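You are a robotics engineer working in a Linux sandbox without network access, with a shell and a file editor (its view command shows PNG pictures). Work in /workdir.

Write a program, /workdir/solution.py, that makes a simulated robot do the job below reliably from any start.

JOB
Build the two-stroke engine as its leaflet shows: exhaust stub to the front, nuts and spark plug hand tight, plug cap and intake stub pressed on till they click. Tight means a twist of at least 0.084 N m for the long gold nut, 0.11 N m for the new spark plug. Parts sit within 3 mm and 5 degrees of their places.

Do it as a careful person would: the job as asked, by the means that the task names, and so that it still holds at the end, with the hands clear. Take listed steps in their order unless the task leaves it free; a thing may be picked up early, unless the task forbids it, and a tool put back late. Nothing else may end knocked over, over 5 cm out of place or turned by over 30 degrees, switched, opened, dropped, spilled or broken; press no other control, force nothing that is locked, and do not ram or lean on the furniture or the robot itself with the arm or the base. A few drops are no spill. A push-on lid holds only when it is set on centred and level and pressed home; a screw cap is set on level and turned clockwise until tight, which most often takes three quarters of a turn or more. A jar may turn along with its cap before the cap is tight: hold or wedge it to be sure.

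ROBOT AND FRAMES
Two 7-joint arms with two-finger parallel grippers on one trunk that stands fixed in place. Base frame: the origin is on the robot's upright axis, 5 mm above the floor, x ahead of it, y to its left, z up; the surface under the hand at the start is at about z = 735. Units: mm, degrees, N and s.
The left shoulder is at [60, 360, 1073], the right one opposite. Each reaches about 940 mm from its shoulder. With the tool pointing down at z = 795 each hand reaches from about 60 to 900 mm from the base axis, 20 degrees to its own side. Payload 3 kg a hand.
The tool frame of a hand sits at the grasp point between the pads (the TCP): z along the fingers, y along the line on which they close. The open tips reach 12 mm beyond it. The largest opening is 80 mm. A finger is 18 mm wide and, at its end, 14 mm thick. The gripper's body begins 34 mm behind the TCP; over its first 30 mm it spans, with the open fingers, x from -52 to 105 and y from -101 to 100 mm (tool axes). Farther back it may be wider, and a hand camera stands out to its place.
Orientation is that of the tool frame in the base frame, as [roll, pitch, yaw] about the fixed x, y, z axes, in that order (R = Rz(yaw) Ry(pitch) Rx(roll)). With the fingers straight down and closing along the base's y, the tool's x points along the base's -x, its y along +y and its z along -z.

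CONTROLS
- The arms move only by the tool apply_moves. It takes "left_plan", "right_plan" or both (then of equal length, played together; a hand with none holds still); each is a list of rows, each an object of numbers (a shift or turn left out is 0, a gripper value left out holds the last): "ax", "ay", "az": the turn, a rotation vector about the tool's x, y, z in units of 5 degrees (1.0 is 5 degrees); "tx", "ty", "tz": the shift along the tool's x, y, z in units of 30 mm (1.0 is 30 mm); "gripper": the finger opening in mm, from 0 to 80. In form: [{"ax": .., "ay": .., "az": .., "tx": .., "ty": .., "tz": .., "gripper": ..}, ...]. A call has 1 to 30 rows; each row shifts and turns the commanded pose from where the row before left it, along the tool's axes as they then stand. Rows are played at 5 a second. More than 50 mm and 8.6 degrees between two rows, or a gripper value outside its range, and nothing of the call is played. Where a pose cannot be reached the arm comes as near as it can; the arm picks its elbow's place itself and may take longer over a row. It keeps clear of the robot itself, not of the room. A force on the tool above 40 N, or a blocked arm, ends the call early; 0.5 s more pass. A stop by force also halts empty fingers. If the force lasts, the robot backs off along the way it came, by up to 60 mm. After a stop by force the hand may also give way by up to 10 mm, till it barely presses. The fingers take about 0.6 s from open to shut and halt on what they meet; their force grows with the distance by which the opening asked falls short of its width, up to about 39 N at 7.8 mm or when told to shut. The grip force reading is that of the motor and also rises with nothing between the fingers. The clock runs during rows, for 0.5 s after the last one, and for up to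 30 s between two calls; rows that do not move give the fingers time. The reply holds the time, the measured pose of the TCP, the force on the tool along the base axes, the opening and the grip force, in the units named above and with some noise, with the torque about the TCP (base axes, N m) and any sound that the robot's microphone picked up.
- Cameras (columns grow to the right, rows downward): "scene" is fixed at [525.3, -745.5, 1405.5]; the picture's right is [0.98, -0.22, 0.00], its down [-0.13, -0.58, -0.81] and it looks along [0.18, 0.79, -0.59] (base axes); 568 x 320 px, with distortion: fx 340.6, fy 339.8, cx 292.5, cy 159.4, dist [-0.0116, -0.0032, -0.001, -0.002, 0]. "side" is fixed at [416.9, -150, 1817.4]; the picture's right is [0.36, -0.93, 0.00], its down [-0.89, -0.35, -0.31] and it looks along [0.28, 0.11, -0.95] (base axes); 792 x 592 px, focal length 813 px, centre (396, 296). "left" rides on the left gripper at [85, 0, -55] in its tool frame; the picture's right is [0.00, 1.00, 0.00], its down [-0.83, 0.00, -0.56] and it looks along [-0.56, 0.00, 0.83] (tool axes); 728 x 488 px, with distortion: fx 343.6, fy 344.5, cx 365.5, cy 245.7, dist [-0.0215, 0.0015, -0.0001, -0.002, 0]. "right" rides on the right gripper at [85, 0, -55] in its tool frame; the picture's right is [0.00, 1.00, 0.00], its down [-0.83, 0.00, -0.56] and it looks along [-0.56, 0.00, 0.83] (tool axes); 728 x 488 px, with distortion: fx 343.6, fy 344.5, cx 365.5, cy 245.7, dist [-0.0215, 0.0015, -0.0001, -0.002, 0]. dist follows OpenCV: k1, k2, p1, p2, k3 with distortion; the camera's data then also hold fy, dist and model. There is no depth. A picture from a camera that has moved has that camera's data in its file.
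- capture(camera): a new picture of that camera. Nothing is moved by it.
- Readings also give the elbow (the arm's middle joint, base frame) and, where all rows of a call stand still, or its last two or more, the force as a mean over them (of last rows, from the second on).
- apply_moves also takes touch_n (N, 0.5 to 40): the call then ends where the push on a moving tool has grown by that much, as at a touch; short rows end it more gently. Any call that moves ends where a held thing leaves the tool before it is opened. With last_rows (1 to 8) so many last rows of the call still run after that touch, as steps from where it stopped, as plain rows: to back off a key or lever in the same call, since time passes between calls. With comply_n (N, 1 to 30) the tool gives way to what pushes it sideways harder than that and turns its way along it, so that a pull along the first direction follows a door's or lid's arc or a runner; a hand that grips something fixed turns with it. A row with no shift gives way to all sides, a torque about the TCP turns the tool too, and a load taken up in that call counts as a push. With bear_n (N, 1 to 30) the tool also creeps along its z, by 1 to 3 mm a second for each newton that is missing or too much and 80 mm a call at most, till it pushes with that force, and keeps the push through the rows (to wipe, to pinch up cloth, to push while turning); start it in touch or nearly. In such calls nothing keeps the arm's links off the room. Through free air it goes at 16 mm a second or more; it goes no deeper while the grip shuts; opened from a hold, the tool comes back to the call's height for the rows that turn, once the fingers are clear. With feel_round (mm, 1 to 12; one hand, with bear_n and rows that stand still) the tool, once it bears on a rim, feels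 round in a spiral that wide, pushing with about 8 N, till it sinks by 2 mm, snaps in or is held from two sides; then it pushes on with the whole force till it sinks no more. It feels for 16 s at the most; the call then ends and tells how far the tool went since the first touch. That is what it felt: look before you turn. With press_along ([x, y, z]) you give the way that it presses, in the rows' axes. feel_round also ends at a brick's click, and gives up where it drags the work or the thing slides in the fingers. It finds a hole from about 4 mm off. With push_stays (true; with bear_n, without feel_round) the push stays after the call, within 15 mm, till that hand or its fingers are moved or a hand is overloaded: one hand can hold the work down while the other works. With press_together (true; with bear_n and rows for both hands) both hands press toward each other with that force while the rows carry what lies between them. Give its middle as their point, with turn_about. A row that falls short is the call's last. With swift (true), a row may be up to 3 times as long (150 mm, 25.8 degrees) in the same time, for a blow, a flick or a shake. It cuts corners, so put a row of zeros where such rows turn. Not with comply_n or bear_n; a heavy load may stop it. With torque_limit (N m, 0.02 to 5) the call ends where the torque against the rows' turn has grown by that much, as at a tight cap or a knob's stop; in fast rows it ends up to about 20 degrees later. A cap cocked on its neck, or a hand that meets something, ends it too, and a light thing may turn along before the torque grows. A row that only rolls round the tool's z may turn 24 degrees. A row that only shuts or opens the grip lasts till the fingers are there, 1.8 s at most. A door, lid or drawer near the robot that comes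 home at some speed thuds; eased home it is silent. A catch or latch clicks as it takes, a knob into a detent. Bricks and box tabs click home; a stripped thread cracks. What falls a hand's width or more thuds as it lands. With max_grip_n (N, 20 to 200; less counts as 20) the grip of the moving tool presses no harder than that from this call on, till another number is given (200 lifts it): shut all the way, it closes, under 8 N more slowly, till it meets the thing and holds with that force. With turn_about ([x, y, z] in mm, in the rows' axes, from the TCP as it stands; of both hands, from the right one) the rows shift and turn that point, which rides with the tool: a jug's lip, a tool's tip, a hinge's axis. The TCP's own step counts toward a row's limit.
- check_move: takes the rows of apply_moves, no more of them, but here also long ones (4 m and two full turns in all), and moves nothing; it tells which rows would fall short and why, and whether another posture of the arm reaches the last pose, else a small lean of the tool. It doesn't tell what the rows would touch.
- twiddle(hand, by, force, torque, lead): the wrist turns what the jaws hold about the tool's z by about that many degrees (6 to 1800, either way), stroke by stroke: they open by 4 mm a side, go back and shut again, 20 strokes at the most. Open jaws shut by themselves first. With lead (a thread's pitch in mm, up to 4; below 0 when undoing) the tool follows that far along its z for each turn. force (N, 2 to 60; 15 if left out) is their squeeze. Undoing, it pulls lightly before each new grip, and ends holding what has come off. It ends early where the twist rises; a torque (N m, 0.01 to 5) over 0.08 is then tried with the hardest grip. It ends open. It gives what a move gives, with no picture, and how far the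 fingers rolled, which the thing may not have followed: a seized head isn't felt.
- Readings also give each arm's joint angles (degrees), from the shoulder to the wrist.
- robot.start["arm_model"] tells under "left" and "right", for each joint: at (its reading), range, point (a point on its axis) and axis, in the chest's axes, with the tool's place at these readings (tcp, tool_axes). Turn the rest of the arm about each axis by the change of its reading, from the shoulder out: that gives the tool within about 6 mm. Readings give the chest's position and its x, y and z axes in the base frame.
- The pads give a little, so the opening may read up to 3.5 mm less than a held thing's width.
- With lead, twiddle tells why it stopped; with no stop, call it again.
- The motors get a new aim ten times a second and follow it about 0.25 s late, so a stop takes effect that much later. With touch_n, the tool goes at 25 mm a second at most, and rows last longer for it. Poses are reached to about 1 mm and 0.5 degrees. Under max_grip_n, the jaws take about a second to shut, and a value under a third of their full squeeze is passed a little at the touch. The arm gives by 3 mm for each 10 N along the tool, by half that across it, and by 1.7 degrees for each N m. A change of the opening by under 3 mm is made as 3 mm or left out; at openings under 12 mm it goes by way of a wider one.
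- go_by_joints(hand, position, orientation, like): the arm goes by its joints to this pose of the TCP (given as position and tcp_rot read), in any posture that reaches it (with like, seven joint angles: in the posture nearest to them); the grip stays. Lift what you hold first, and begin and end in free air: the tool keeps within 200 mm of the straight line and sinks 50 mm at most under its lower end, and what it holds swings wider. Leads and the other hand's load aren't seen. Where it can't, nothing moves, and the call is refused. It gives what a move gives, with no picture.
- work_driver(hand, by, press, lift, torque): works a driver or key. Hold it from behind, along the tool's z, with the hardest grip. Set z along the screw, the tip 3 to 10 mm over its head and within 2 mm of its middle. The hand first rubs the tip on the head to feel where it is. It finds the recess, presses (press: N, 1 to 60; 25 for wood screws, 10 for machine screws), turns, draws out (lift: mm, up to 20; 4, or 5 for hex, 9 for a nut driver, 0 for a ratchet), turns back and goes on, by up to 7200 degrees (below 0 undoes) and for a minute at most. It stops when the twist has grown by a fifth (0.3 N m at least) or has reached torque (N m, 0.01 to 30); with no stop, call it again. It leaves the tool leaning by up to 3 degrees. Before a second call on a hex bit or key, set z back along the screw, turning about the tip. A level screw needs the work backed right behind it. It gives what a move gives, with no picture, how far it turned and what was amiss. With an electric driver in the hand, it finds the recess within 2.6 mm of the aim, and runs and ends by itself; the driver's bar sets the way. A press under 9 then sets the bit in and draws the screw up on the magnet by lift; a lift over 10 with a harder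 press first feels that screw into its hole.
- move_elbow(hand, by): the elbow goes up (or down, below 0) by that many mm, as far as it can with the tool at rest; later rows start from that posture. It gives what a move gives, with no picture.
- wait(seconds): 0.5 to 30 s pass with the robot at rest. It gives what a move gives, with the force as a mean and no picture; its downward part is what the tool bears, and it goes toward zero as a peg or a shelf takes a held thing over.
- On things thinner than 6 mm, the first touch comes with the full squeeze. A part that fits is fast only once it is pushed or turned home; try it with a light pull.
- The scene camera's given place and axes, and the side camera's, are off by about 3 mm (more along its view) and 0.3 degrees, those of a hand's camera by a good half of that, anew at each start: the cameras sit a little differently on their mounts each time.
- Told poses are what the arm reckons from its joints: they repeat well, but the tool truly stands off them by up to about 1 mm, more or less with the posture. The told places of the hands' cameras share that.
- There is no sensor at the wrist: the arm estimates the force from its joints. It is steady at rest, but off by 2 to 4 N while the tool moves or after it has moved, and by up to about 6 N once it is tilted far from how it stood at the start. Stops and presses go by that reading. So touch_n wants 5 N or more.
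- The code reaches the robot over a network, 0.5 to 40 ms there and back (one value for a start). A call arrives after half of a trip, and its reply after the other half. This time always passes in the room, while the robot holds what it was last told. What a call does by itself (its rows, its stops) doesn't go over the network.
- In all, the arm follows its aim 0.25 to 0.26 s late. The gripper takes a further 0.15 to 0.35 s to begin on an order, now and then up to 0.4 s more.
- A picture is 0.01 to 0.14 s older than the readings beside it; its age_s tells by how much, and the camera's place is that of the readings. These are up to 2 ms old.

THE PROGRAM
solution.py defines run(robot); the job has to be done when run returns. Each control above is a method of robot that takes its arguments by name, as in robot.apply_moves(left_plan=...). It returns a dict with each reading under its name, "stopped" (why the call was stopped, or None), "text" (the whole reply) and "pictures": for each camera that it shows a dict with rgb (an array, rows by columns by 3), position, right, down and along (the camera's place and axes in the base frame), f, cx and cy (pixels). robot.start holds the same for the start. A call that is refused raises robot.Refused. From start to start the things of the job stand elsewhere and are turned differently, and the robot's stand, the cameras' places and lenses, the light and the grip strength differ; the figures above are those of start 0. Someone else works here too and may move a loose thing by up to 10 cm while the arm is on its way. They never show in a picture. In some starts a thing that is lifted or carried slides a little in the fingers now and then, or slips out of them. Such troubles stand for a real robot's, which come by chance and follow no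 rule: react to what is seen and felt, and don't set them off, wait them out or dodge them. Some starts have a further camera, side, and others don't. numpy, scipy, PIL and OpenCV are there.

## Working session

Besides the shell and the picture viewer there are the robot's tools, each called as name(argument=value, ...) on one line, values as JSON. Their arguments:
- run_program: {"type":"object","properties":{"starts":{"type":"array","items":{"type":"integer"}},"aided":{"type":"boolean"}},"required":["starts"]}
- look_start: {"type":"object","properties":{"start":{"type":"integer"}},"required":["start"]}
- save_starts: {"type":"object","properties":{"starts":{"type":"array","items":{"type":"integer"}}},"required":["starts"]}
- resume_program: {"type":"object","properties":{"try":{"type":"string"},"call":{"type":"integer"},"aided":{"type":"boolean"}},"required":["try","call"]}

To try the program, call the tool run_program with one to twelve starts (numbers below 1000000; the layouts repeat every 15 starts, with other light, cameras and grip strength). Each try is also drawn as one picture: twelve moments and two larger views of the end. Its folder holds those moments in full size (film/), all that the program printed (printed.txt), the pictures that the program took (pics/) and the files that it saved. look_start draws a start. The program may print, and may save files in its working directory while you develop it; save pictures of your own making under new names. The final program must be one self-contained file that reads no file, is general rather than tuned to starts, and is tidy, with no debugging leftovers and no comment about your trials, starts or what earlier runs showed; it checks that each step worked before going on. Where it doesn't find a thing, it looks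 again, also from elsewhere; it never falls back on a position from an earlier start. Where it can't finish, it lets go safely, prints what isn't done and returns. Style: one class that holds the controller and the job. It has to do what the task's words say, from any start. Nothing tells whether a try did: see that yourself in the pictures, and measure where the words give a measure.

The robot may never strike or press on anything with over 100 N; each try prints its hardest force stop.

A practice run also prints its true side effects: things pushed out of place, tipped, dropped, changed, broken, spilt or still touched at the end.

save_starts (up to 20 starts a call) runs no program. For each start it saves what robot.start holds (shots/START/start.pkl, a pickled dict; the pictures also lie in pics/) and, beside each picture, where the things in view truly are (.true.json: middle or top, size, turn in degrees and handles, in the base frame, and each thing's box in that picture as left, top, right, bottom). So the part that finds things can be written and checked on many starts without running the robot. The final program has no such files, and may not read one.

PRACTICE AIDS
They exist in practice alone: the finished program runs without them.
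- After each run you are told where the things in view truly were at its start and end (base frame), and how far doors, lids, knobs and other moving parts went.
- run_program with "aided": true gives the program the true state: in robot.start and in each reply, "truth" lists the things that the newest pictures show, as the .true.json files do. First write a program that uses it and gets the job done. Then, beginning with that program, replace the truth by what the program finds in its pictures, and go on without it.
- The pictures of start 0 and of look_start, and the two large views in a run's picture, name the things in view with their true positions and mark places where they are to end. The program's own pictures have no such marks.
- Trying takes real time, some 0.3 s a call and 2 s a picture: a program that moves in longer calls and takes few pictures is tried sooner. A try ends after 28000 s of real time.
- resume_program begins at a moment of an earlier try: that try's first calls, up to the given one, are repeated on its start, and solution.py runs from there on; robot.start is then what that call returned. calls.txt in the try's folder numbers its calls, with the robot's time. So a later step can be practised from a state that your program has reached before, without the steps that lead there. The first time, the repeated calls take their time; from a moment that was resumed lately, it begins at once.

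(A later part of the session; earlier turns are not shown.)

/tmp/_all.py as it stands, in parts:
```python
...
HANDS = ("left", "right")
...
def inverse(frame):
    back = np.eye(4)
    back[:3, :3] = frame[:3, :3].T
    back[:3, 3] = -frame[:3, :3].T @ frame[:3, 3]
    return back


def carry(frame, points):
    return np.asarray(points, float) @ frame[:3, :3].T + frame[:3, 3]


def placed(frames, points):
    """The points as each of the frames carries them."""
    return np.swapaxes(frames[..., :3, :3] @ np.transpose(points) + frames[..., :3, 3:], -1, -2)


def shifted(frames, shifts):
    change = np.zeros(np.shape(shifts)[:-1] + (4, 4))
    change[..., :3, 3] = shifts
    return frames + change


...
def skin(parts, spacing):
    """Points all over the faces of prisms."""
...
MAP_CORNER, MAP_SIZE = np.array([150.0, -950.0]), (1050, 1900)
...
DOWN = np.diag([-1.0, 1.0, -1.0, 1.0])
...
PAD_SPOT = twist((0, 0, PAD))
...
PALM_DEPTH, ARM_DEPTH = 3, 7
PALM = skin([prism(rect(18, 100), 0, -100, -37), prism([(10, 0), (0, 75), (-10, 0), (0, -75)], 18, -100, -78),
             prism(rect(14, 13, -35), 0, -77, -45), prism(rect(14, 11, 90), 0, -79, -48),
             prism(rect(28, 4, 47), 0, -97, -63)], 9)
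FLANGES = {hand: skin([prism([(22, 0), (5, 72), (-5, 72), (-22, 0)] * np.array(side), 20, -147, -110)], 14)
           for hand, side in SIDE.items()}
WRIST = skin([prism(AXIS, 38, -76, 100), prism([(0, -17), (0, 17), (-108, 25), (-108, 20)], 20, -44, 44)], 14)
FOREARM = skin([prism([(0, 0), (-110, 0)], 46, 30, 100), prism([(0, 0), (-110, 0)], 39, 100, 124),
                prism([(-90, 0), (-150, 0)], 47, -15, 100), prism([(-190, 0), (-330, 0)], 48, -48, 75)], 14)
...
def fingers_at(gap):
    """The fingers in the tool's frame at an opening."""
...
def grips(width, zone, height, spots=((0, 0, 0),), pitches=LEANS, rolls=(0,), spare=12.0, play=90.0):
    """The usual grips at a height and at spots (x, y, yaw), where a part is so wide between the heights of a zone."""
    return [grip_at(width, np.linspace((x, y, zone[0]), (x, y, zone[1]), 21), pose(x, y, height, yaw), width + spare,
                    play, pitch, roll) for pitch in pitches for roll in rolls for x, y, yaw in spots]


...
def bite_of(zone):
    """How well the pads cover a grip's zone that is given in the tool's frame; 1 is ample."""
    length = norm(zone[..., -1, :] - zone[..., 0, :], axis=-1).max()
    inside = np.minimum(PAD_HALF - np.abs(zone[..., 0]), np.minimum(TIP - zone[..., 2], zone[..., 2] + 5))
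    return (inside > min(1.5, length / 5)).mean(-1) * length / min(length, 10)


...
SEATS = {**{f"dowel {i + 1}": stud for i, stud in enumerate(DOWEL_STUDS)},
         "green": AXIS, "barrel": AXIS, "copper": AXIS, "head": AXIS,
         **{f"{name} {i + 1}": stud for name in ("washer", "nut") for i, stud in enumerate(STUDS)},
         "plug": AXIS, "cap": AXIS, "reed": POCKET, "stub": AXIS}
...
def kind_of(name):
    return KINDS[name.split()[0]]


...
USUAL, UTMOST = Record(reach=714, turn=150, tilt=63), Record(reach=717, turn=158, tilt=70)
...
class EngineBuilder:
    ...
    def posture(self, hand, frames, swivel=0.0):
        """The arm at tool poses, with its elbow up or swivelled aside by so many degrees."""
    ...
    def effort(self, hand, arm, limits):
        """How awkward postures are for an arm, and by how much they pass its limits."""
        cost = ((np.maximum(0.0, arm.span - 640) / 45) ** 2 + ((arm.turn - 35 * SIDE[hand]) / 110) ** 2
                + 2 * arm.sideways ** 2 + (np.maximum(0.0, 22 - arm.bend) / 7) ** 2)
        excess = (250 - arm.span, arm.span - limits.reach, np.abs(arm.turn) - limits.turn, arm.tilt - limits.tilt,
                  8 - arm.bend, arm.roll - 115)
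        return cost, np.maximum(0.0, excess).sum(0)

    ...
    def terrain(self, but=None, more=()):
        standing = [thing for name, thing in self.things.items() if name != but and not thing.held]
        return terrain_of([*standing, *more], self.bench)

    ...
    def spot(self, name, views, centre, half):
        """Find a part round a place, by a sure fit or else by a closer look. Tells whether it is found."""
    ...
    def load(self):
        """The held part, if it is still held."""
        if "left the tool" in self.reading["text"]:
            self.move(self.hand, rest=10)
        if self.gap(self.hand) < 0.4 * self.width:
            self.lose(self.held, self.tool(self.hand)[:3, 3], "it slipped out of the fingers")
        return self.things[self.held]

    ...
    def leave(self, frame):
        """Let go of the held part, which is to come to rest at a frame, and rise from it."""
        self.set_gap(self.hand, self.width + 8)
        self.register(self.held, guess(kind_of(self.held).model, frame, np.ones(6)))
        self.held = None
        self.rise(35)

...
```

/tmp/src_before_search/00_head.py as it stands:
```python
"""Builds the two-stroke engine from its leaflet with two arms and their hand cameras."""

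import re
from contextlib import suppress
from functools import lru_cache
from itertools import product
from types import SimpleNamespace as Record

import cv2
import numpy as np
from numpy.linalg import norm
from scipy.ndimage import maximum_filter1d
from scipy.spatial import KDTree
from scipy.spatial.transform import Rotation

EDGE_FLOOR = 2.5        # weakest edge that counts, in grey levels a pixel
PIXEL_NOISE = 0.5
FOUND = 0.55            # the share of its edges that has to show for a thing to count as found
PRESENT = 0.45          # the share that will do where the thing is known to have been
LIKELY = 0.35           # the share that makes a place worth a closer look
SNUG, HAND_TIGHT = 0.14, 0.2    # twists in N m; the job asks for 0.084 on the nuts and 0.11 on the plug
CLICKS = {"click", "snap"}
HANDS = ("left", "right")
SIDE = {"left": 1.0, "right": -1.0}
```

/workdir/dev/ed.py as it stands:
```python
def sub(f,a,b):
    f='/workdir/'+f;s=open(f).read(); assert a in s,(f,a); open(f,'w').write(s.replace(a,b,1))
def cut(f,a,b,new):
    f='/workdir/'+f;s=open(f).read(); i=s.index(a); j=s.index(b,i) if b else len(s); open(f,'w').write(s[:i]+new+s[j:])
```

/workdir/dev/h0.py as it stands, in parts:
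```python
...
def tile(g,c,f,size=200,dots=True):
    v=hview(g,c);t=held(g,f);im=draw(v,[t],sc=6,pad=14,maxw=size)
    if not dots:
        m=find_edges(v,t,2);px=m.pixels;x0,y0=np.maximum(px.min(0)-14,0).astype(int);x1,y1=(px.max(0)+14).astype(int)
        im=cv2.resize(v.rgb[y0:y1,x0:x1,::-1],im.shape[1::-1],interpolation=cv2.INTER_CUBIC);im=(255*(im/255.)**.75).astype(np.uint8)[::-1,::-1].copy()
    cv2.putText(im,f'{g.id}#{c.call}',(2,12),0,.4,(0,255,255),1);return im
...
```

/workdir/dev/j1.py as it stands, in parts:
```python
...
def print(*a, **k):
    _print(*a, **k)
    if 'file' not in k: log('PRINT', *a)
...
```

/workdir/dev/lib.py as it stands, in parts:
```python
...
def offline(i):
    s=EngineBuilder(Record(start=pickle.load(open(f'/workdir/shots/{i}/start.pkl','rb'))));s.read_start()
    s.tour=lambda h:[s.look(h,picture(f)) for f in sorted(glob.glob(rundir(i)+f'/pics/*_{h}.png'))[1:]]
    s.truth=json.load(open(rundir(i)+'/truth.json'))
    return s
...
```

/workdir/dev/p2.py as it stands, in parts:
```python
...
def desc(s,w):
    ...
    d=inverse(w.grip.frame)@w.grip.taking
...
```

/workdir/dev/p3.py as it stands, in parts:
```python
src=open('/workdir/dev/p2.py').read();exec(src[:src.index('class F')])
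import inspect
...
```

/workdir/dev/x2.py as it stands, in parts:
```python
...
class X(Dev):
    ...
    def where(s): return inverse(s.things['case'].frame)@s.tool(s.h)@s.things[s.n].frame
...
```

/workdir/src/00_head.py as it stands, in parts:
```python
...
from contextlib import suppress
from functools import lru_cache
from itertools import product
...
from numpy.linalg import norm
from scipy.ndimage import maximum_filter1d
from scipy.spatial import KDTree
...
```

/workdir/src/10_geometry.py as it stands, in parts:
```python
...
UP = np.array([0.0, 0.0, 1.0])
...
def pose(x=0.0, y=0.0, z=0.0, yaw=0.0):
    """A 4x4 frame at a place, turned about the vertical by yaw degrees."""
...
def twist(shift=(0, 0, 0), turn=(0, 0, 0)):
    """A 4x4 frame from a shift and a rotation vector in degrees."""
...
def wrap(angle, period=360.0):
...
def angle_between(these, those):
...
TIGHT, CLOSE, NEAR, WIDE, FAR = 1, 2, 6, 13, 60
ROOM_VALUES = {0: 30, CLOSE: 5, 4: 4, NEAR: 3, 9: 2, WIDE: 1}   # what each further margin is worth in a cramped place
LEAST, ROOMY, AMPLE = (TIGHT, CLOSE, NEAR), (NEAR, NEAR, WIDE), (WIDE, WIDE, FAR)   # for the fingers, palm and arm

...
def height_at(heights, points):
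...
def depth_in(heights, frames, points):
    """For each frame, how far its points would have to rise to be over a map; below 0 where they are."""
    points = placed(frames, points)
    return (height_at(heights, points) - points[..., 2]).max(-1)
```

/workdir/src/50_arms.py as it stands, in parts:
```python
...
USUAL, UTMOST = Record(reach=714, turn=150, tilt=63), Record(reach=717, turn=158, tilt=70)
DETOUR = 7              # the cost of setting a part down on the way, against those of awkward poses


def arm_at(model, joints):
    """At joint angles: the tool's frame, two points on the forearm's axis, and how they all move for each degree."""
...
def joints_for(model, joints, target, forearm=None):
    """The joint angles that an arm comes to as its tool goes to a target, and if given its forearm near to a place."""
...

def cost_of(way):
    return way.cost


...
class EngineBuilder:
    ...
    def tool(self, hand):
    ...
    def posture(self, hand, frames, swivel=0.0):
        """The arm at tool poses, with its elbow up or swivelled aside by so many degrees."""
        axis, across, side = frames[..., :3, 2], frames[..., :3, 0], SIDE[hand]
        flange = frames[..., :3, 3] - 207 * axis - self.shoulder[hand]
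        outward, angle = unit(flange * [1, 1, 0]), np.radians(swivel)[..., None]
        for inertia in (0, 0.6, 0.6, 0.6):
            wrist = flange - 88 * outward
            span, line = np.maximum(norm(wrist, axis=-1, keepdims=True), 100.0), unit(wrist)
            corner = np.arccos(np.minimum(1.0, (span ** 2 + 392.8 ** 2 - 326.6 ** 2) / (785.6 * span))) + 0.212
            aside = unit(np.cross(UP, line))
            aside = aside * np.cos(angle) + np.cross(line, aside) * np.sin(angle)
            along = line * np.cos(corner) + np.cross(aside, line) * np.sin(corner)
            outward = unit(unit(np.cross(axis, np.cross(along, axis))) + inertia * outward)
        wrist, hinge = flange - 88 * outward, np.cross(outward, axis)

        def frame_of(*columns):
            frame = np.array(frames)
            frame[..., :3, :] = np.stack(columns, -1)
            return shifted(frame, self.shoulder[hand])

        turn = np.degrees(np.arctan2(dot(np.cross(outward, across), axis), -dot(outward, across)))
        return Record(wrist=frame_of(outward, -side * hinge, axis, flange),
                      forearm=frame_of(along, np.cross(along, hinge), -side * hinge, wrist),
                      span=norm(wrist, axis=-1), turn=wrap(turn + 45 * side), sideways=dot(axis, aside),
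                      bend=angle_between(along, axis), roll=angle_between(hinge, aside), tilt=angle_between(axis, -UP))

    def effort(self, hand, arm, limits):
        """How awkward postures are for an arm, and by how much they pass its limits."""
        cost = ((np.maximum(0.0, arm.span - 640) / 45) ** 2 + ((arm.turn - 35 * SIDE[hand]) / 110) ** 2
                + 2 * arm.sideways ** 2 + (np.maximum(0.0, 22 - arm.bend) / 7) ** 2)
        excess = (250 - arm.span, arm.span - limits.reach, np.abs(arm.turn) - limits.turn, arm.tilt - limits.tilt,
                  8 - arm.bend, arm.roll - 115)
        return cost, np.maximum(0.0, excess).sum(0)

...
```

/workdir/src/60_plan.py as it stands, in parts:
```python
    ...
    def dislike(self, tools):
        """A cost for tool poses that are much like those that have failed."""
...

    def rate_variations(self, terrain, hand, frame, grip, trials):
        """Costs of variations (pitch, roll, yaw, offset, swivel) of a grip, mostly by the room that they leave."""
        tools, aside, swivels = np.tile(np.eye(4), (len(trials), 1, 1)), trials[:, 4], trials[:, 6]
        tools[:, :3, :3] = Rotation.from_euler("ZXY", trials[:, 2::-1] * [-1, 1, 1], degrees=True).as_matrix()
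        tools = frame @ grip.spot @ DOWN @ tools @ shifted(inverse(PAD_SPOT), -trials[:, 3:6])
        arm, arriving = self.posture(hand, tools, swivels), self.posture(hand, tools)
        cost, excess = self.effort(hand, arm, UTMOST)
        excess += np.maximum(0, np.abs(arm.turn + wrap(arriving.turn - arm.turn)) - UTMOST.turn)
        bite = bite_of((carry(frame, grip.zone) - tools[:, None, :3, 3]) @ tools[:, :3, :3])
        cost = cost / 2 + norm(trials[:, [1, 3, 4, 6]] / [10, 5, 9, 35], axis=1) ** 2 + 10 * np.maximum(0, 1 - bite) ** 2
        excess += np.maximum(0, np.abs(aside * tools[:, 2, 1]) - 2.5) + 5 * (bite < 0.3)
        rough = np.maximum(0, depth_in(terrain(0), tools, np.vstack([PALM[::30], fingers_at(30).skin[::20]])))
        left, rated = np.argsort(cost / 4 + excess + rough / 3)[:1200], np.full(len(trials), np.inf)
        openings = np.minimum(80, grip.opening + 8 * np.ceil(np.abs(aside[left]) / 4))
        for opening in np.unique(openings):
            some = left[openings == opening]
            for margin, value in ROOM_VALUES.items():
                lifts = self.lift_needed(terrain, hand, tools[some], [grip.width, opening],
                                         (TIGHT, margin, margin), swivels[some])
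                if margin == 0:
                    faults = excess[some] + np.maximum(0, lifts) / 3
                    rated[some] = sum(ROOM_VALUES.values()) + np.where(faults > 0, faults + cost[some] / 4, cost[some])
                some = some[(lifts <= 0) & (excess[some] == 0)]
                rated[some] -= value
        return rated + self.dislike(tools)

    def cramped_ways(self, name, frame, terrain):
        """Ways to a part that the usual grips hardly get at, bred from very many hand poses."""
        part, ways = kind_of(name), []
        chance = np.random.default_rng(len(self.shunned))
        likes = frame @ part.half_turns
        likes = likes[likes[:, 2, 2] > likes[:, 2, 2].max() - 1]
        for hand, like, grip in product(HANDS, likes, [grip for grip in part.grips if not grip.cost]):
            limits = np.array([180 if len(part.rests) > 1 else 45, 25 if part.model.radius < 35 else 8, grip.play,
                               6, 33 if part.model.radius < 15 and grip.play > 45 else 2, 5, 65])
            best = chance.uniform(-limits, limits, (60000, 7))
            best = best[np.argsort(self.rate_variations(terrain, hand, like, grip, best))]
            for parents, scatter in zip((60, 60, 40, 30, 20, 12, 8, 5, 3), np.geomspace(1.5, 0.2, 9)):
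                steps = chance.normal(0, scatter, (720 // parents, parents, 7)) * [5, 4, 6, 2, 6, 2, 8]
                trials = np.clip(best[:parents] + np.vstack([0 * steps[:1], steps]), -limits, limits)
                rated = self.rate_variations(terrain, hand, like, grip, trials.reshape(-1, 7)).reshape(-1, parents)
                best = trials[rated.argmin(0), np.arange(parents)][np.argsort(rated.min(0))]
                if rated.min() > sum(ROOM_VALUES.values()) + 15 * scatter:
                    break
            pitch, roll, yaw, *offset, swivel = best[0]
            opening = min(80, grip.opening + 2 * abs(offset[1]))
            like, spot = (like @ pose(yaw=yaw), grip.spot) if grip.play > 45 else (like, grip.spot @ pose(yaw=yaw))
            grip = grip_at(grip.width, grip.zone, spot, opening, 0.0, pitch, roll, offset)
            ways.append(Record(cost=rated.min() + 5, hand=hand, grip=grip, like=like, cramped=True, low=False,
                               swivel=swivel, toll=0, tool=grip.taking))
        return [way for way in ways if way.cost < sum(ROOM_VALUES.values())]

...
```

View /workdir/view/a.png

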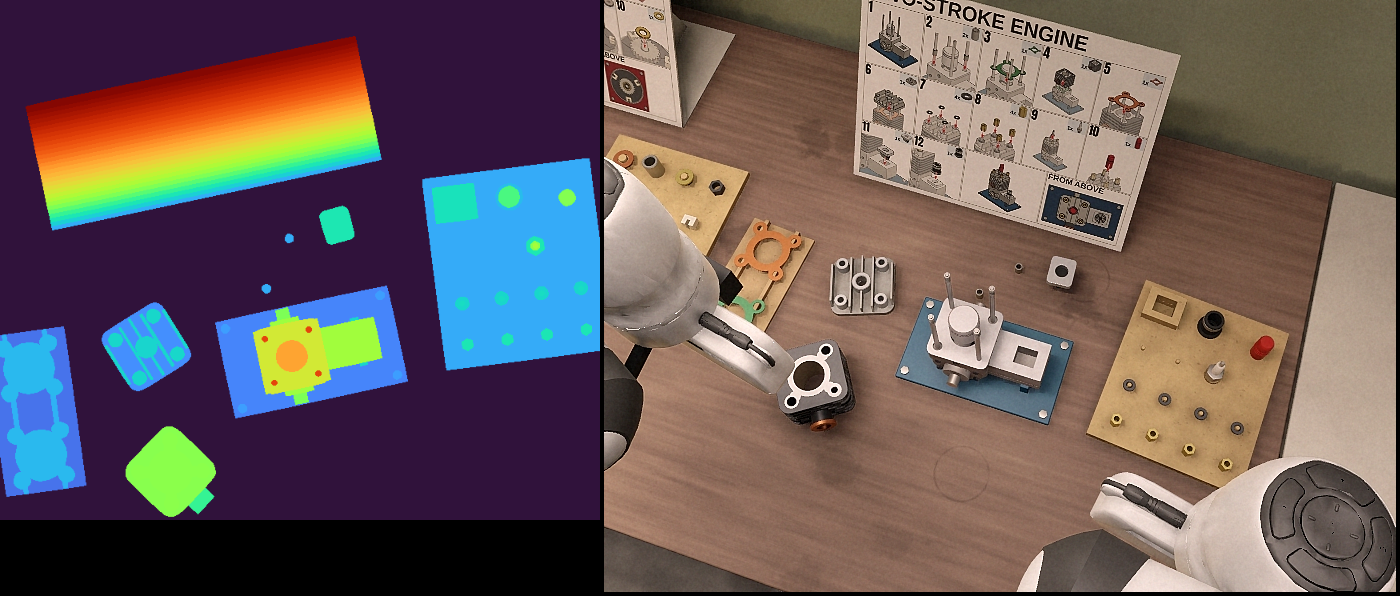

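```bash
cd /workdir && export OMP_NUM_THREADS=1 && cat > dev/g7.py <<'E'
exec(open('/workdir/dev/lib.py').read())
from multiprocessing import Pool
from scipy.ndimage import distance_transform_edt, map_coordinates
from scipy.optimize import differential_evolution
s=offline(10);s.things,s.mounts,s.bench=pickle.load(open(f'/workdir/dev/world10.pkl','rb'))
frame=s.things['dowel 2'].frame
for o in SEATS: s.things.pop(o,None)
H=s.terrain()(0)[300:950:2,650:1350:2];Z=s.bench-2+2*np.arange(200);occ=H[...,None]>=Z
D=2*(distance_transform_edt(~occ)-distance_transform_edt(occ));D-=np.sign(D);O=np.r_[MAP_CORNER+[300,650],Z[0]]
def dist(fr,p): return map_coordinates(D,((placed(fr,p)-O)/2).reshape(-1,3).T,order=1,cval=99).reshape(len(fr),-1).min(1)
grip=kind_of('dowel').grips[0]
def ev(hand,T,full=False):
    tools=np.tile(np.eye(4),(len(T),1,1));tools[:,:3,:3]=Rotation.from_euler("ZXY",T[:,2::-1]*[-1,1,1],degrees=True).as_matrix()
    tools=frame@grip.spot@DOWN@tools@shifted(inverse(PAD_SPOT),-T[:,3:6])
    arm=s.posture(hand,tools,T[:,6]);_,ex=s.effort(hand,arm,UTMOST);a0=s.posture(hand,tools)
    bite=bite_of((carry(frame,grip.zone)-tools[:,None,:3,3])@tools[:,:3,:3])
    op=np.minimum(80,18+2*abs(T[:,4]));F=fingers_at(0).skin[::2];side=np.sign(F[:,1]+1e-9*0)
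    f=np.minimum(*[dist(shifted(tools,tools[:,:3,1]*(k*op/2)[:,None]),np.abs(F*[0,1,0])*k+F*[1,0,1]) for k in(1,-1)])
    c=np.array([dist(tools,PALM[::2])-3,dist(tools,FLANGES[hand])-7,dist(arm.wrist,WRIST)-7,dist(arm.forearm,FOREARM[::2])-7])
    if full: return f'{hand} T{T[0].round()} clear{c[:,0].round(1)} fing{f[0]:.1f} bite{bite[0]:.2f} ex{ex[0]:.1f} turn{arm.turn[0]:.0f}/{a0.turn[0]:.0f} span{arm.span[0]:.0f}/{a0.span[0]:.0f} tilt{arm.tilt[0]:.0f} bend{arm.bend[0]:.0f} q5 {arm.roll[0]:.0f}'
    return -c.min(0)+3*ex+5*np.maximum(0,0-f)+100*np.maximum(0,.3-bite)+5*np.maximum(0,np.abs(T[:,4]*tools[:,2,1])-2.5)
def job(a):
    hand,roll,yaw=a;L=np.array([70,roll,45,6,33,5,90.]);c=np.array([0,0,yaw,0,0,0,0])
    r=differential_evolution(lambda X:ev(hand,X.T),list(zip(c-L,c+L)),vectorized=True,updating='deferred',popsize=25,maxiter=200,polish=False,seed=1)
    return r.fun,roll,ev(hand,r.x[None],True)
with Pool(2) as p: R=p.map(job,list(product(HANDS,(25,40),(0,90,180,270))))
for r in sorted(R)[:9]: print('%.1f'%r[0],*r[1:])
print(s.models['left']['range'])
E
time python3 dev/g7.py
```

```text
-8.1 40 left T[ 35.  -4. 156.  -6.  33.   5. -76.] clear[ 8.4  8.1 20.9  8.2] fing1.9 bite0.50 ex0.0 turn-112/-156 span701/693 tilt35 bend36 q5 93
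-7.3 25 left T[ 36. -18. 161.  -6.   7.   5. -85.] clear[ 7.4  7.3 22.4  7.3] fing0.0 bite0.50 ex0.0 turn-108/-168 span699/694 tilt40 bend33 q5 91
-3.5 40 left T[ 33.  21.  77.  -5.   5.   5. -12.] clear[ 3.5 19.2  6.5  3.5] fing0.2 bite0.50 ex0.0 turn110/107 span717/718 tilt38 bend45 q5 30
-3.4 25 left T[ 33.  21.  81.  -1.   7.   5. -11.] clear[ 3.4 18.1  6.5  3.4] fing0.9 bite0.50 ex0.0 turn113/110 span717/718 tilt38 bend44 q5 32
-3.1 40 left T[-31. -21. 259.   0.  -6.   5.  -6.] clear[ 3.1 43.5  3.5  3.1] fing0.6 bite0.50 ex0.0 turn-68/-70 span717/717 tilt37 bend44 q5 35
-1.0 25 left T[-28.  14. -42.   0.   6.   5. -25.] clear[ 1.  43.3  2.6  1. ] fing0.7 bite0.50 ex0.0 turn14/3 span711/712 tilt31 bend39 q5 2
-0.2 25 left T[-29.  10. 315.   6.   1.   4. -25.] clear[ 0.2 41.9  0.4  0.2] fing4.3 bite0.57 ex0.0 turn11/1 span713/714 tilt31 bend38 q5 0
0.1 40 left T[-27.   4. -24.  -6. -15.   5. -22.] clear[ 1.6 25.1 -0.1 -0.1] fing0.2 bite0.43 ex0.0 turn52/34 span696/694 tilt27 bend26 q5 27
3.4 40 right T[ 34.   0. 202.   4. -27.   5.  44.] clear[10.5 -3.4 -0.9 -1.9] fing2.6 bite0.50 ex0.0 turn109/128 span715/711 tilt34 bend31 q5 65
[[-164.0, 164.0], [-99.0, 99.0], [-164.0, 164.0], [6.0, 174.0], [-164.0, 164.0], [-33.0, 179.0], [-209.0, 119.0]]
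real	1m16.328s
user	2m17.352s
sys	0m1.091s
```

```bash
cd /workdir && export OMP_NUM_THREADS=1 && cp -r src old/src_before_sdf && (python3 dev/p2.py 0 1 2 3 4 5 6 > /tmp/old_a.txt & python3 dev/p2.py 7 8 9 10 11 12 13 14 > /tmp/old_b.txt; wait); cat /tmp/old_a.txt /tmp/old_b.txt | sed 's/ q5=[0-9]*//; s/ [a-z]* *[0-9]*->bench tilt 0//' | cut -c1-150
```

```text
0:
    reed L c16 tilt31 m[13, 13] turn103 swivel-16 bend63 span717 w50 open66 roll-13 bite1.0 18s
    dowel 2 R c14 tilt11 m[13, 13] turn-65 swivel18 bend71 span714 w10.5 open23 roll5 bite0.8 27s
    reed L c21 tilt0 m[13, 13] turn25 swivel0 bend25 span488 w42 open54 roll0 bite0.9 32s | 33s
1:
    cap R c9 tilt12 m[13, 13] turn-51 swivel0 bend40 span681 w20.6 open33 roll-0 bite1.5 12s
    dowel 2 R c15 tilt39 m[13, 13] turn107 swivel-7 bend18 span717 w10.5 open25 roll-0 bite0.9 18s | 23s
2:
    dowel 1 L c16 tilt33 m[9, 13] turn100 swivel-4 bend76 span717 w10.5 open25 roll-5 bite0.6 7s | 14s
3:
    reed R c12 tilt24 m[13, 13] turn-46 swivel15 bend21 span658 w50 open64 roll-0 bite1.0 23s
    dowel 1 R c18 tilt30 m[10, 10] turn89 swivel14 bend75 span716 w10.5 open25 roll-10 bite0.6 30s
    copper L c12 tilt35 m[13, 13] turn-138 swivel0 bend15 span698 w64 open76 roll0 bite1.0 32s | 36s
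4: | 6s
5:
    dowel 1 L c15 tilt17 m[3, 6] turn77 swivel0 bend64 span710 w10.5 open20 roll-12 bite0.6 1s
    dowel 2 L c10 tilt12 m[2, 8] turn69 swivel0 bend75 span714 w10.5 open20 roll0 bite1.0 2s
    reed R c8 tilt0 m[13, 13] turn-52 swivel0 bend36 span571 w42 open54 roll0 bite0.9 6s
    reed R c6 tilt45 m[13, 13] turn6 swivel0 bend58 span625 w36 open48 roll0 bite1.0 7s | 7s
6: | 6s
7:
    reed L c11 tilt24 m[13, 13] turn63 swivel0 bend81 span698 w36 open48 roll-0 bite1.0 7s | 8s
8: | 7s
9:
    reed R c8 tilt0 m[10, 13] turn-57 swivel0 bend28 span500 w50 open62 roll-0 bite0.9 7s | 8s
10:
    reed R c15 tilt43 m[9, 10] turn-155 swivel4 bend30 span712 w50 open66 roll-2 bite1.0 15s
    dowel 1 L c13 tilt45 m[11, 13] turn111 swivel0 bend71 span714 w10.5 open20 roll-0 bite1.1 16s
    [dowel 2 no hand can get at it] | 32s
11:
    dowel 1 R c25 tilt25 m[9, 13] turn1 swivel2 bend77 span698 w10.5 open73 roll3 bite0.6 16s
    dowel 2 R c21 tilt16 m[6, 6] turn-77 swivel-47 bend77 span715 w10.5 open22 roll8 bite0.8 22s | 28s
12:
    reed L c11 tilt24 m[13, 13] turn67 swivel0 bend81 span697 w36 open48 roll0 bite1.0 1s | 7s
13: | 6s
14:
    dowel 2 R c26 tilt3 m[4, 13] turn-48 swivel-7 bend28 span554 w10.5 open25 roll0 bite0.8 17s dowel 2->bench tilt 90
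    dowel 2 L c11 tilt45 m[13, 13] turn10 swivel0 bend55 span538 w10.5 open20 roll-0 bite0.5 18s | 22s
```

```bash
cd /workdir && export OMP_NUM_THREADS=1 && cat > /tmp/e.py <<'E'
exec(open('/workdir/dev/ed.py').read())
sub('src/00_head.py','import maximum_filter1d','import distance_transform_edt, map_coordinates, maximum_filter1d')
f='src/10_geometry.py'
cut(f,'ROOM_VALUES','LEAST, ROOMY','')
sub(f,'''    return (height_at(heights, points) - points[..., 2]).max(-1)
''','''    return (height_at(heights, points) - points[..., 2]).max(-1)


def clearance_round(heights, place):
    """A function that tells for frames near a place how far their points stay from a map; below 0 inside it."""
    corner = np.round(place - (240, 240, 30))
    grid = corner[:2] + 2 * np.dstack(np.mgrid[:240, :240])
    solid = height_at(heights, grid)[..., None] >= corner[2] + 2 * np.arange(160)
    field = np.where(solid, 1 - 2 * distance_transform_edt(solid), 2 * distance_transform_edt(~solid) - 1)

    def clearance(frames, points):
        cells = np.moveaxis(placed(frames, points) - corner, -1, 0) / 2
        return map_coordinates(field, cells, order=1, cval=FAR).min(-1)

    return clearance
''')
f='src/50_arms.py'
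sub(f,'''                      bend=angle_between(along, axis), roll''','''                      sag=angle_between(wrist - 414 * along + 178 * np.cross(along, aside), UP),
                      bend=angle_between(along, axis), roll''')
sub(f,'8 - arm.bend, arm.roll - 115)','8 - arm.bend, arm.roll - 115, arm.sag - 94)')
sub(f,'''DETOUR = 7              # the cost of setting a part down on the way, against those of awkward poses
''','''DETOUR, NO_WAY = 7, 45  # the costs of setting a part down on the way and of a pose that will not do
''')
f='src/60_plan.py'
cut(f,'    def rate_variations(','            pitch, roll, yaw, *offset','''    def rate_variations(self, terrain, clearance, hand, frame, grip, trials):
        """Costs of variations (pitch, roll, yaw, offset, swivel) of a grip, mostly by the room that they leave."""
        tools, aside, swivels = np.tile(np.eye(4), (len(trials), 1, 1)), trials[:, 4], trials[:, 6]
        tools[:, :3, :3] = Rotation.from_euler("ZXY", trials[:, 2::-1] * [-1, 1, 1], degrees=True).as_matrix()
        tools = frame @ grip.spot @ DOWN @ tools @ shifted(inverse(PAD_SPOT), -trials[:, 3:6])
        arm, arriving = self.posture(hand, tools, swivels), self.posture(hand, tools)
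        cost, faults = self.effort(hand, arm, UTMOST)
        bite = bite_of((carry(frame, grip.zone) - tools[:, None, :3, 3]) @ tools[:, :3, :3])
        cost += 2 * norm(trials[:, [1, 3, 4, 6]] / [10, 5, 9, 40], axis=1) ** 2 + 20 * np.maximum(0, 1 - bite) ** 2
        step, finger = 1 + len(trials) // 2000, fingers_at(2).skin
        finger = finger[finger[:, 1] > 0][::step] - (0, 1, 0)
        digs = [depth_in(terrain(TIGHT), shifted(tools, side * gap / 2 * tools[:, :3, 1]), finger * [1, side, 1]) + 0.7
                for side in (1, -1) for gap in (grip.width, np.minimum(80, grip.opening + 2 * abs(aside[:, None])))]
        room = np.min([clearance(link, points[::step]) - depth for link, points, depth in (
            (tools, PALM, PALM_DEPTH), (tools, FLANGES[hand], ARM_DEPTH),
            (arm.wrist, WRIST, ARM_DEPTH), (arm.forearm, FOREARM, ARM_DEPTH))], 0)
        faults += np.maximum(0, [np.abs(arm.turn + wrap(arriving.turn - arm.turn)) - UTMOST.turn, 5 * (bite < 0.3),
                                 np.abs(aside * tools[:, 2, 1]) - 2.5, np.max(digs, 0), 2 - room]).sum(0)
        cost = cost / 2 + np.interp(room, (2, 4, 6, 8, 11, 15), (20, 13, 8, 4, 1.5, 0))
        return np.where(faults > 0, NO_WAY + faults + cost / 4, cost) + self.dislike(tools)

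    def cramped_ways(self, name, frame, terrain):
        """Ways to a part that the usual grips hardly get at, bred from very many hand poses."""
        part, clearance, ways = kind_of(name), clearance_round(terrain(0), frame[:3, 3]), []
        chance = np.random.default_rng(len(self.shunned))
        likes = frame @ part.half_turns
        likes = likes[likes[:, 2, 2] > likes[:, 2, 2].max() - 1]
        for hand, like, grip in product(HANDS, likes, [grip for grip in part.grips if not grip.cost]):
            limits = np.array([180 if len(part.rests) > 1 else 45, 25 if part.model.radius < 35 else 8, grip.play,
                               6, 33 if part.model.radius < 15 and grip.play > 45 else 2, 5, 80])
            rate = partial(self.rate_variations, terrain, clearance, hand, like, grip)
            best = chance.uniform(-limits, limits, (60000, 7))
            best = best[np.argsort(rate(best))]
            for parents, scatter in zip(np.geomspace(120, 2, 16).astype(int), np.geomspace(1.5, 0.15, 16)):
                steps = chance.normal(0, scatter, (480 // parents, parents, 7)) * [5, 4, 6, 2, 6, 2, 8]
                trials = np.clip(best[:parents] + np.vstack([0 * steps[:1], steps]), -limits, limits)
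                rated = rate(trials.reshape(-1, 7)).reshape(-1, parents)
                best = trials[rated.argmin(0), np.arange(parents)][np.argsort(rated.min(0))]
                if rated.min() > NO_WAY + 10 + 20 * scatter:
                    break
''')
sub(f,'if way.cost < sum(ROOM_VALUES.values())]','if way.cost < NO_WAY]')
sub('src/00_head.py','import lru_cache','import lru_cache, partial')
sub('dev/p3.py','if way.cost < sum(ROOM_VALUES.values())','if way.cost < NO_WAY')
E
python3 /tmp/e.py; cat > dev/g8.py <<'E'
exec(open('/workdir/dev/lib.py').read())
s=offline(10);h='left';m=s.models[h]
for sw,f in [(0,pose(600,200,800)@DOWN),(-40,pose(800,100,800)@DOWN@twist(turn=(0,-30,0))),(-76,pose(830,60,770)@DOWN@twist(turn=(0,-35,0))),(60,pose(500,200,900)@DOWN)]:
    a=s.posture(h,f,sw);j=np.array(s.reading[h+'_joint angles']);tm=arm_at(m,j)[0]@inverse(s.tool(h))
    f2=tm@f
    for _ in range(3): j=joints_for(m,j,f2,carry(tm@a.forearm,[(0,0,0),(-100,0,0)]))
    print(j.round(),a.sag.round(1),a.span.round())
E
python3 dev/g8.py; python3 dev/p3.py 10:dowel_2
```

```text
[-163.  -29.  180.  124.    0.   27.   17.] 0.0 480.0
[ 167.  -66. -136.   80.  -86.   37.   69.] 0.0 644.0
[ 164.  -92. -109.   66. -118.   53.   66.] 180.0 678.0
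[-73. -60.  92. 137.  70.  67. -26.] 0.0 413.0
[('crankcase', [[28.0, 144.0, -0.0], [28.0, 144.0, 15.0]]), ('leaflet', [[77.0, -42.0, 60.0], [77.0, -29.0, 67.0]]), ('reed', [[0.0, -62.0, 0.0], [0.0, -62.0, 15.0]]), ('dowel 1', [[63.0, -29.0, -0.0], [63.0, -29.0, 15.0]]), ('dowel 2', [[0.0, 0.0, 0.0], [0.0, 0.0, 15.0]])]
10:dowel_2 15s
    L c38 tilt32 m[2, 2] turn-113 swivel-54 q5=73 bend31 span700 w10.5 open80 roll2 bite0.6
    L c61 tilt27 m[-1, -1] turn46 swivel-56 q5=63 bend38 span706 w10.5 open32 roll-0 bite0.9
    R c64 tilt35 m[10, -1] turn127 swivel25 q5=28 bend25 span717 w10.5 open45 roll-4 bite0.5
```

```bash
cd /workdir && export OMP_NUM_THREADS=1 && cat > /tmp/e.py <<'E'
exec(open('/workdir/dev/ed.py').read())
f='src/50_arms.py'
sub(f,'''                      sag=angle_between(wrist - 414 * along + 178 * np.cross(along, aside), UP),
''','''                      sag=angle_between(line * np.cos(upper) - np.cross(aside, line) * np.sin(upper), UP),
''')
sub(f,'''        wrist, hinge = flange - 88 * outward, np.cross(outward, axis)
''','''        wrist, hinge = flange - 88 * outward, np.cross(outward, axis)
        upper = np.arccos(np.clip((span ** 2 + 326.6 ** 2 - 392.8 ** 2) / (653.2 * span), -1, 1)) + 0.255
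''')
sub(f,'arm.sag - 94','arm.sag - 96')
E
python3 /tmp/e.py; python3 dev/g8.py; python3 dev/p3.py 10:dowel_2 | tail -4
```

```text
[-163.  -29.  180.  124.    0.   27.   17.] 28.9 480.0
[ 167.  -66. -136.   80.  -86.   37.   69.] 66.4 644.0
[ 164.  -92. -109.   66. -118.   53.   66.] 92.5 678.0
[-73. -60.  92. 137.  70.  67. -26.] 59.7 413.0
10:dowel_2 16s
    L c33 tilt35 m[9, 3] turn-111 swivel-66 q5=84 bend32 span701 w10.5 open80 roll4 bite0.5
    L c61 tilt26 m[3, -1] turn50 swivel-40 q5=47 bend34 span704 w10.5 open28 roll-1 bite0.7
    R c63 tilt34 m[5, -1] turn127 swivel27 q5=31 bend27 span717 w10.5 open41 roll-4 bite0.5
```

```bash
cd /workdir && export OMP_NUM_THREADS=1 && (timeout 570 python3 dev/p2.py 0 1 2 3 5 > /tmp/new_a.txt & timeout 570 python3 dev/p2.py 10 11 14 9 > /tmp/new_b.txt; wait); cat /tmp/new_a.txt /tmp/new_b.txt | sed 's/ q5=[0-9]*//; s/ [a-z]* *[0-9]*->bench tilt 0//' | cut -c1-150
```

```text
0:
    reed L c16 tilt30 m[13, 11] turn103 swivel-15 bend63 span717 w50 open66 roll-13 bite0.9 46s
    dowel 2 R c17 tilt43 m[13, 13] turn-115 swivel-4 bend77 span714 w10.5 open28 roll-7 bite0.6 65s
    reed L c21 tilt0 m[13, 13] turn25 swivel0 bend25 span488 w42 open54 roll0 bite0.9 70s | 71s
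1:
    cap R c9 tilt12 m[13, 13] turn-51 swivel0 bend40 span681 w20.6 open33 roll-0 bite1.5 30s
    dowel 2 R c20 tilt35 m[13, 13] turn127 swivel-0 bend23 span717 w10.5 open27 roll-0 bite0.5 44s | 49s
2:
    dowel 1 L c17 tilt32 m[9, 13] turn104 swivel-26 bend74 span717 w10.5 open21 roll-6 bite0.7 18s | 23s
3:
    reed R c12 tilt25 m[13, 13] turn-49 swivel16 bend21 span657 w50 open63 roll1 bite1.0 35s
    dowel 1 R c18 tilt27 m[11, 6] turn90 swivel6 bend76 span717 w10.5 open24 roll-8 bite0.6 56s
    copper L c12 tilt35 m[13, 13] turn-138 swivel0 bend15 span698 w64 open76 roll0 bite1.0 58s | 63s
5:
    dowel 1 L c15 tilt17 m[3, 6] turn77 swivel0 bend64 span710 w10.5 open20 roll-12 bite0.6 1s
    dowel 2 L c10 tilt12 m[2, 8] turn69 swivel0 bend75 span714 w10.5 open20 roll0 bite1.0 2s
    reed R c8 tilt0 m[13, 13] turn-52 swivel0 bend36 span571 w42 open54 roll0 bite0.9 7s
    reed R c6 tilt45 m[13, 13] turn6 swivel0 bend58 span625 w36 open48 roll0 bite1.0 8s | 9s
10:
    reed R c15 tilt44 m[11, 13] turn-157 swivel4 bend37 span717 w50 open66 roll-7 bite1.0 37s
    dowel 1 L c13 tilt45 m[11, 13] turn111 swivel0 bend71 span714 w10.5 open20 roll-0 bite1.1 38s
    dowel 2 L c39 tilt35 m[7, 3] turn-113 swivel-61 bend30 span701 w10.5 open80 roll5 bite0.5 73s | 78s
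11:
    dowel 1 L c24 tilt53 m[7, 13] turn107 swivel8 bend61 span695 w10.5 open54 roll-0 bite0.5 40s
    dowel 2 R c21 tilt16 m[7, 5] turn-96 swivel29 bend72 span716 w10.5 open36 roll5 bite0.7 55s | 60s
14:
    dowel 2 L c27 tilt3 m[11, 13] turn77 swivel8 bend25 span523 w10.5 open41 roll-0 bite0.6 49s dowel 2->bench tilt 90
    dowel 2 L c11 tilt45 m[13, 13] turn43 swivel0 bend93 span663 w10.5 open20 roll0 bite0.5 51s | 56s
9:
    reed R c8 tilt0 m[10, 13] turn-57 swivel0 bend28 span500 w50 open62 roll-0 bite0.9 6s | 7s
```

```bash
cd /workdir && export OMP_NUM_THREADS=1 && cat > dev/p4.py <<'E'
src=open('/workdir/dev/p2.py').read();exec(src[:src.index('class F')])
from multiprocessing import Pool
def job(a):
    dz,seed,gone=a;s=offline(10);s.things,s.mounts,s.bench=pickle.load(open(f'/workdir/dev/world10.pkl','rb'));n=s.cur='dowel 2'
    for h in HANDS: s.shoulder[h]=s.shoulder[h]-[0,0,dz]
    for o in gone: s.things.pop(o)
    s.shunned=[pose()]*seed
    W=sorted(s.cramped_ways(n,s.things[n].frame,s.terrain(n)),key=lambda w:w.cost)
    return f'{dz} {seed} {len(gone)} '+(desc(s,W[0]) if W else 'NONE')
with Pool(2) as p: print('\n'.join(p.map(job,[(dz,sd,g) for g in (['reed','dowel 1'],['reed','dowel 1','head','barrel']) for dz,sd in ((0,1),(-10,2),(-20,3),(-20,4))])))
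E
python3 dev/p4.py
```

```text
0 1 2 L c35 tilt34 m[3, 2] turn-113 swivel-56 q5=75 bend30 span700 w10.5 open80 roll3 bite0.6
-10 2 2 NONE
-20 3 2 NONE
-20 4 2 L c38 tilt34 m[3, 1] turn-113 swivel-61 q5=80 bend30 span706 w10.5 open80 roll2 bite0.7
0 1 4 L c35 tilt34 m[3, 2] turn-113 swivel-56 q5=75 bend30 span700 w10.5 open80 roll3 bite0.6
-10 2 4 NONE
-20 3 4 NONE
-20 4 4 L c38 tilt34 m[3, 1] turn-113 swivel-61 q5=80 bend30 span706 w10.5 open80 roll2 bite0.7
```

```bash
cd /workdir && export OMP_NUM_THREADS=1 && cat > /tmp/e.py <<'E'
exec(open('/workdir/dev/ed.py').read())
f='src/60_plan.py'
cut(f,'        for hand, like, grip in product(HANDS, likes','            opening = min(80','''        for hand, like, grip in product(HANDS, likes, [grip for grip in part.grips if not grip.cost]):
            limits = np.array([60 if like[2, 2] > 0.9 else 180, 25 if part.model.radius < 35 else 8, grip.play,
                               6, 33 if part.model.radius < 15 and grip.play > 45 else 2, 5, 80])
            rate = partial(self.rate_variations, terrain, clearance, hand, like, grip)
            cost, (pitch, roll, yaw, *offset, swivel) = best_bred(rate, limits, chance)
''')
sub(f,'cost=rated.min() + 5','cost=cost + 5')
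sub('src/50_arms.py','''def cost_of(way):''','''def best_bred(rate, limits, chance):
    """The lowest cost that differential evolution finds for a variation within limits, and that variation."""
    flock = chance.uniform(-limits, limits, (30000, len(limits)))
    flock = flock[np.argsort(rate(flock))[:160]]
    costs = rate(flock)
    for size in np.geomspace(160, 30, 160).astype(int):
        flock, costs = flock[np.argsort(costs)[:size]], np.sort(costs)[:size]
        if costs[0] > NO_WAY + size / 4:
            break
        kin = np.argsort(norm((flock - flock[:, None]) / limits * [4, 1, 3, 0, 1, 0, 1], axis=2))[:, :25]
        picks = np.take_along_axis(kin, chance.integers(25, size=(size, 7)), 1).T
        steps = flock[picks[2:].min(0)] - flock + flock[picks[0]] - flock[picks[1]]
        trials = np.clip(flock + steps * chance.uniform(0.3, 1, (size, 1)), -limits, limits)
        rated = rate(trials)
        flock[rated < costs], costs = trials[rated < costs], np.minimum(rated, costs)
    return costs.min(), flock[costs.argmin()]


def cost_of(way):''')
E
python3 /tmp/e.py; time python3 dev/p4.py
```

```text
0 1 2 NONE
-10 2 2 NONE
-20 3 2 L c35 tilt34 m[5, 2] turn-113 swivel-58 q5=76 bend29 span704 w10.5 open80 roll3 bite0.5
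-20 4 2 NONE
0 1 4 NONE
-10 2 4 NONE
-20 3 4 L c35 tilt34 m[5, 2] turn-113 swivel-58 q5=76 bend29 span704 w10.5 open80 roll3 bite0.5
-20 4 4 NONE
real	1m20.184s
user	2m30.034s
sys	0m6.425s
```

```bash
cd /workdir && export OMP_NUM_THREADS=1 && (timeout 570 python3 dev/p2.py 0 1 2 3 > /tmp/new_a.txt & timeout 570 python3 dev/p2.py 10 11 14 > /tmp/new_b.txt; wait); cat /tmp/new_a.txt /tmp/new_b.txt | sed 's/ q5=[0-9]*//; s/ [a-z]* *[0-9]*->bench tilt 0//' | cut -c1-150
```

```text
0:
    reed L c16 tilt30 m[13, 11] turn103 swivel-16 bend63 span717 w50 open65 roll-13 bite1.0 64s
    dowel 2 R c17 tilt11 m[13, 11] turn68 swivel15 bend70 span714 w10.5 open21 roll3 bite0.5 87s
    reed L c21 tilt0 m[13, 13] turn25 swivel0 bend25 span488 w42 open54 roll0 bite0.9 93s | 94s
1:
    cap R c9 tilt12 m[13, 13] turn-51 swivel0 bend40 span681 w20.6 open33 roll-0 bite1.5 33s
    dowel 2 R c20 tilt35 m[13, 13] turn129 swivel-1 bend22 span717 w10.5 open25 roll-0 bite0.6 49s | 55s
2:
    dowel 1 L c17 tilt32 m[10, 12] turn100 swivel-8 bend75 span717 w10.5 open22 roll-5 bite0.6 24s | 30s
3:
    reed R c12 tilt25 m[13, 13] turn-48 swivel16 bend21 span658 w50 open62 roll0 bite1.0 47s
    dowel 1 R c18 tilt28 m[11, 5] turn90 swivel9 bend76 span717 w10.5 open21 roll-9 bite0.7 72s
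    copper L c12 tilt35 m[13, 13] turn-138 swivel0 bend15 span698 w64 open76 roll0 bite1.0 74s | 79s
10:
    reed R c15 tilt45 m[12, 13] turn-158 swivel11 bend37 span717 w50 open66 roll-8 bite1.0 49s
    dowel 1 L c13 tilt45 m[11, 13] turn111 swivel0 bend71 span714 w10.5 open20 roll-0 bite1.1 50s
    [dowel 2 no hand can get at it] | 95s
11:
    dowel 1 L c22 tilt52 m[8, 13] turn112 swivel-14 bend52 span692 w10.5 open57 roll-0 bite0.6 47s
    dowel 2 R c20 tilt17 m[7, 5] turn-95 swivel26 bend70 span714 w10.5 open38 roll6 bite0.8 66s | 72s
14:
    dowel 2 R c26 tilt1 m[7, 13] turn95 swivel10 bend32 span560 w10.5 open31 roll-1 bite0.9 74s dowel 2->bench tilt 90
    barrel R c7 tilt0 m[13, 13] turn-62 swivel0 bend48 span640 w26.5 open38 roll0 bite1.0 208s
    dowel 2 R c11 tilt45 m[13, 13] turn-4 swivel0 bend69 span636 w10.5 open20 roll0 bite0.5 209s | 215s
```

```bash
cd /workdir && export OMP_NUM_THREADS=1 && cat > /tmp/e.py <<'E'
exec(open('/workdir/dev/ed.py').read())
cut('src/50_arms.py','def best_bred','def cost_of(','''def best_bred(rate, limits, chance):
    """The lowest cost that differential evolution finds for a variation of a grip, and that variation.

    There is a tribe for each way that the hand may pitch and yaw, and the elbow swivel.
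    """
    tribes = chance.uniform(-limits, limits, (8, 4000, 7))
    tribes[..., [0, 2, 6]] = np.abs(tribes[..., [0, 2, 6]]) * np.array(list(product((1, -1), repeat=3)))[:, None]
    tribes = np.array([tribe[np.argsort(rate(tribe))[:24]] for tribe in tribes])
    costs = np.array([rate(tribe) for tribe in tribes])
    for slack in np.geomspace(45, 0.5, 130):
        hopeful = np.flatnonzero(costs.min(1) < costs.min() + slack)[:, None]
        order = np.argsort(costs[hopeful[:, 0]])
        tribes, costs = tribes[hopeful, order], costs[hopeful, order]
        if costs.min() > NO_WAY + slack:
            break
        steps = (tribes[:, chance.integers(4, size=24)] - tribes
                 + chance.permutation(tribes, 1) - chance.permutation(tribes, 1))
        trials = np.clip(tribes + steps * chance.uniform(0.4, 1, (24, 1)), -limits, limits)
        rated = rate(trials.reshape(-1, 7)).reshape(costs.shape)
        tribes[rated < costs], costs = trials[rated < costs], np.minimum(rated, costs)
    return costs.min(), tribes.reshape(-1, 7)[costs.argmin()]


''')
sub('src/60_plan.py','faults + cost / 4','faults + cost / 10')
E
python3 /tmp/e.py; sed -i "s/for g in (\['reed','dowel 1'\],.*for dz/for g in (['reed','dowel 1'],) for dz/; s/(-20,4))/(-20,4),(0,0),(5,5),(-10,6),(-5,7))/" dev/p4.py; time python3 dev/p4.py
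```

```text
0 1 2 NONE
-10 2 2 L c45 tilt34 m[0, 1] turn67 swivel-64 q5=87 bend34 span704 w10.5 open80 roll3 bite0.6
-20 3 2 NONE
-20 4 2 NONE
0 0 2 L c43 tilt33 m[0, 2] turn67 swivel-60 q5=84 bend34 span702 w10.5 open80 roll3 bite0.6
5 5 2 L c43 tilt33 m[0, 2] turn67 swivel-62 q5=85 bend35 span701 w10.5 open80 roll3 bite0.6
-10 6 2 L c42 tilt34 m[2, 0] turn-114 swivel-58 q5=79 bend31 span704 w10.5 open80 roll1 bite1.0
-5 7 2 L c44 tilt34 m[0, 2] turn67 swivel-59 q5=83 bend33 span703 w10.5 open80 roll2 bite0.5
real	3m12.010s
user	5m58.078s
sys	0m17.382s
```

```bash
cd /workdir && export OMP_NUM_THREADS=1 && (timeout 570 python3 dev/p2.py 0 1 2 3 > /tmp/new_a.txt & timeout 570 python3 dev/p2.py 10 11 14 > /tmp/new_b.txt; wait); cat /tmp/new_a.txt /tmp/new_b.txt | sed 's/ q5=[0-9]*//; s/ [a-z]* *[0-9]*->bench tilt 0//' | cut -c1-150
```

```text
0:
    reed L c16 tilt30 m[13, 10] turn103 swivel-17 bend63 span717 w50 open65 roll-13 bite1.0 120s
    dowel 2 R c17 tilt43 m[13, 13] turn-119 swivel16 bend72 span712 w10.5 open27 roll-6 bite0.6 174s
    reed L c21 tilt0 m[13, 13] turn25 swivel0 bend25 span488 w42 open54 roll0 bite0.9 180s | 181s
1:
    cap R c9 tilt12 m[13, 13] turn-51 swivel0 bend40 span681 w20.6 open33 roll-0 bite1.5 86s
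    dowel 2 R c20 tilt35 m[13, 13] turn131 swivel-2 bend22 span717 w10.5 open24 roll-0 bite0.6 128s | 134s
2:
    dowel 1 L c17 tilt32 m[10, 13] turn102 swivel-18 bend74 span717 w10.5 open21 roll-6 bite0.7 50s | 57s
3:
    reed R c12 tilt25 m[13, 13] turn-48 swivel16 bend21 span658 w50 open63 roll1 bite1.0 101s
    dowel 1 R c18 tilt28 m[10, 5] turn90 swivel8 bend76 span717 w10.5 open22 roll-8 bite0.7 148s
    copper L c12 tilt35 m[13, 13] turn-138 swivel0 bend15 span698 w64 open76 roll0 bite1.0 150s | 155s
10:
    reed R c15 tilt44 m[11, 13] turn-158 swivel5 bend36 span717 w50 open66 roll-6 bite1.0 90s
    dowel 1 L c13 tilt45 m[11, 13] turn111 swivel0 bend71 span714 w10.5 open20 roll-0 bite1.1 91s
    dowel 2 L c50 tilt33 m[0, 1] turn67 swivel-57 bend33 span702 w10.5 open80 roll3 bite0.6 188s | 194s
11:
    dowel 1 R c28 tilt27 m[7, 13] turn4 swivel-9 bend80 span704 w10.5 open71 roll4 bite0.5 91s
    dowel 2 R c21 tilt18 m[7, 6] turn-85 swivel-12 bend74 span717 w10.5 open36 roll6 bite0.7 136s | 142s
14:
    dowel 2 L c28 tilt3 m[9, 13] turn-56 swivel-36 bend42 span540 w10.5 open34 roll-0 bite0.7 111s dowel 2->bench tilt 90
    dowel 2 R c11 tilt45 m[13, 13] turn-38 swivel0 bend79 span575 w10.5 open20 roll0 bite0.5 112s | 118s
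```

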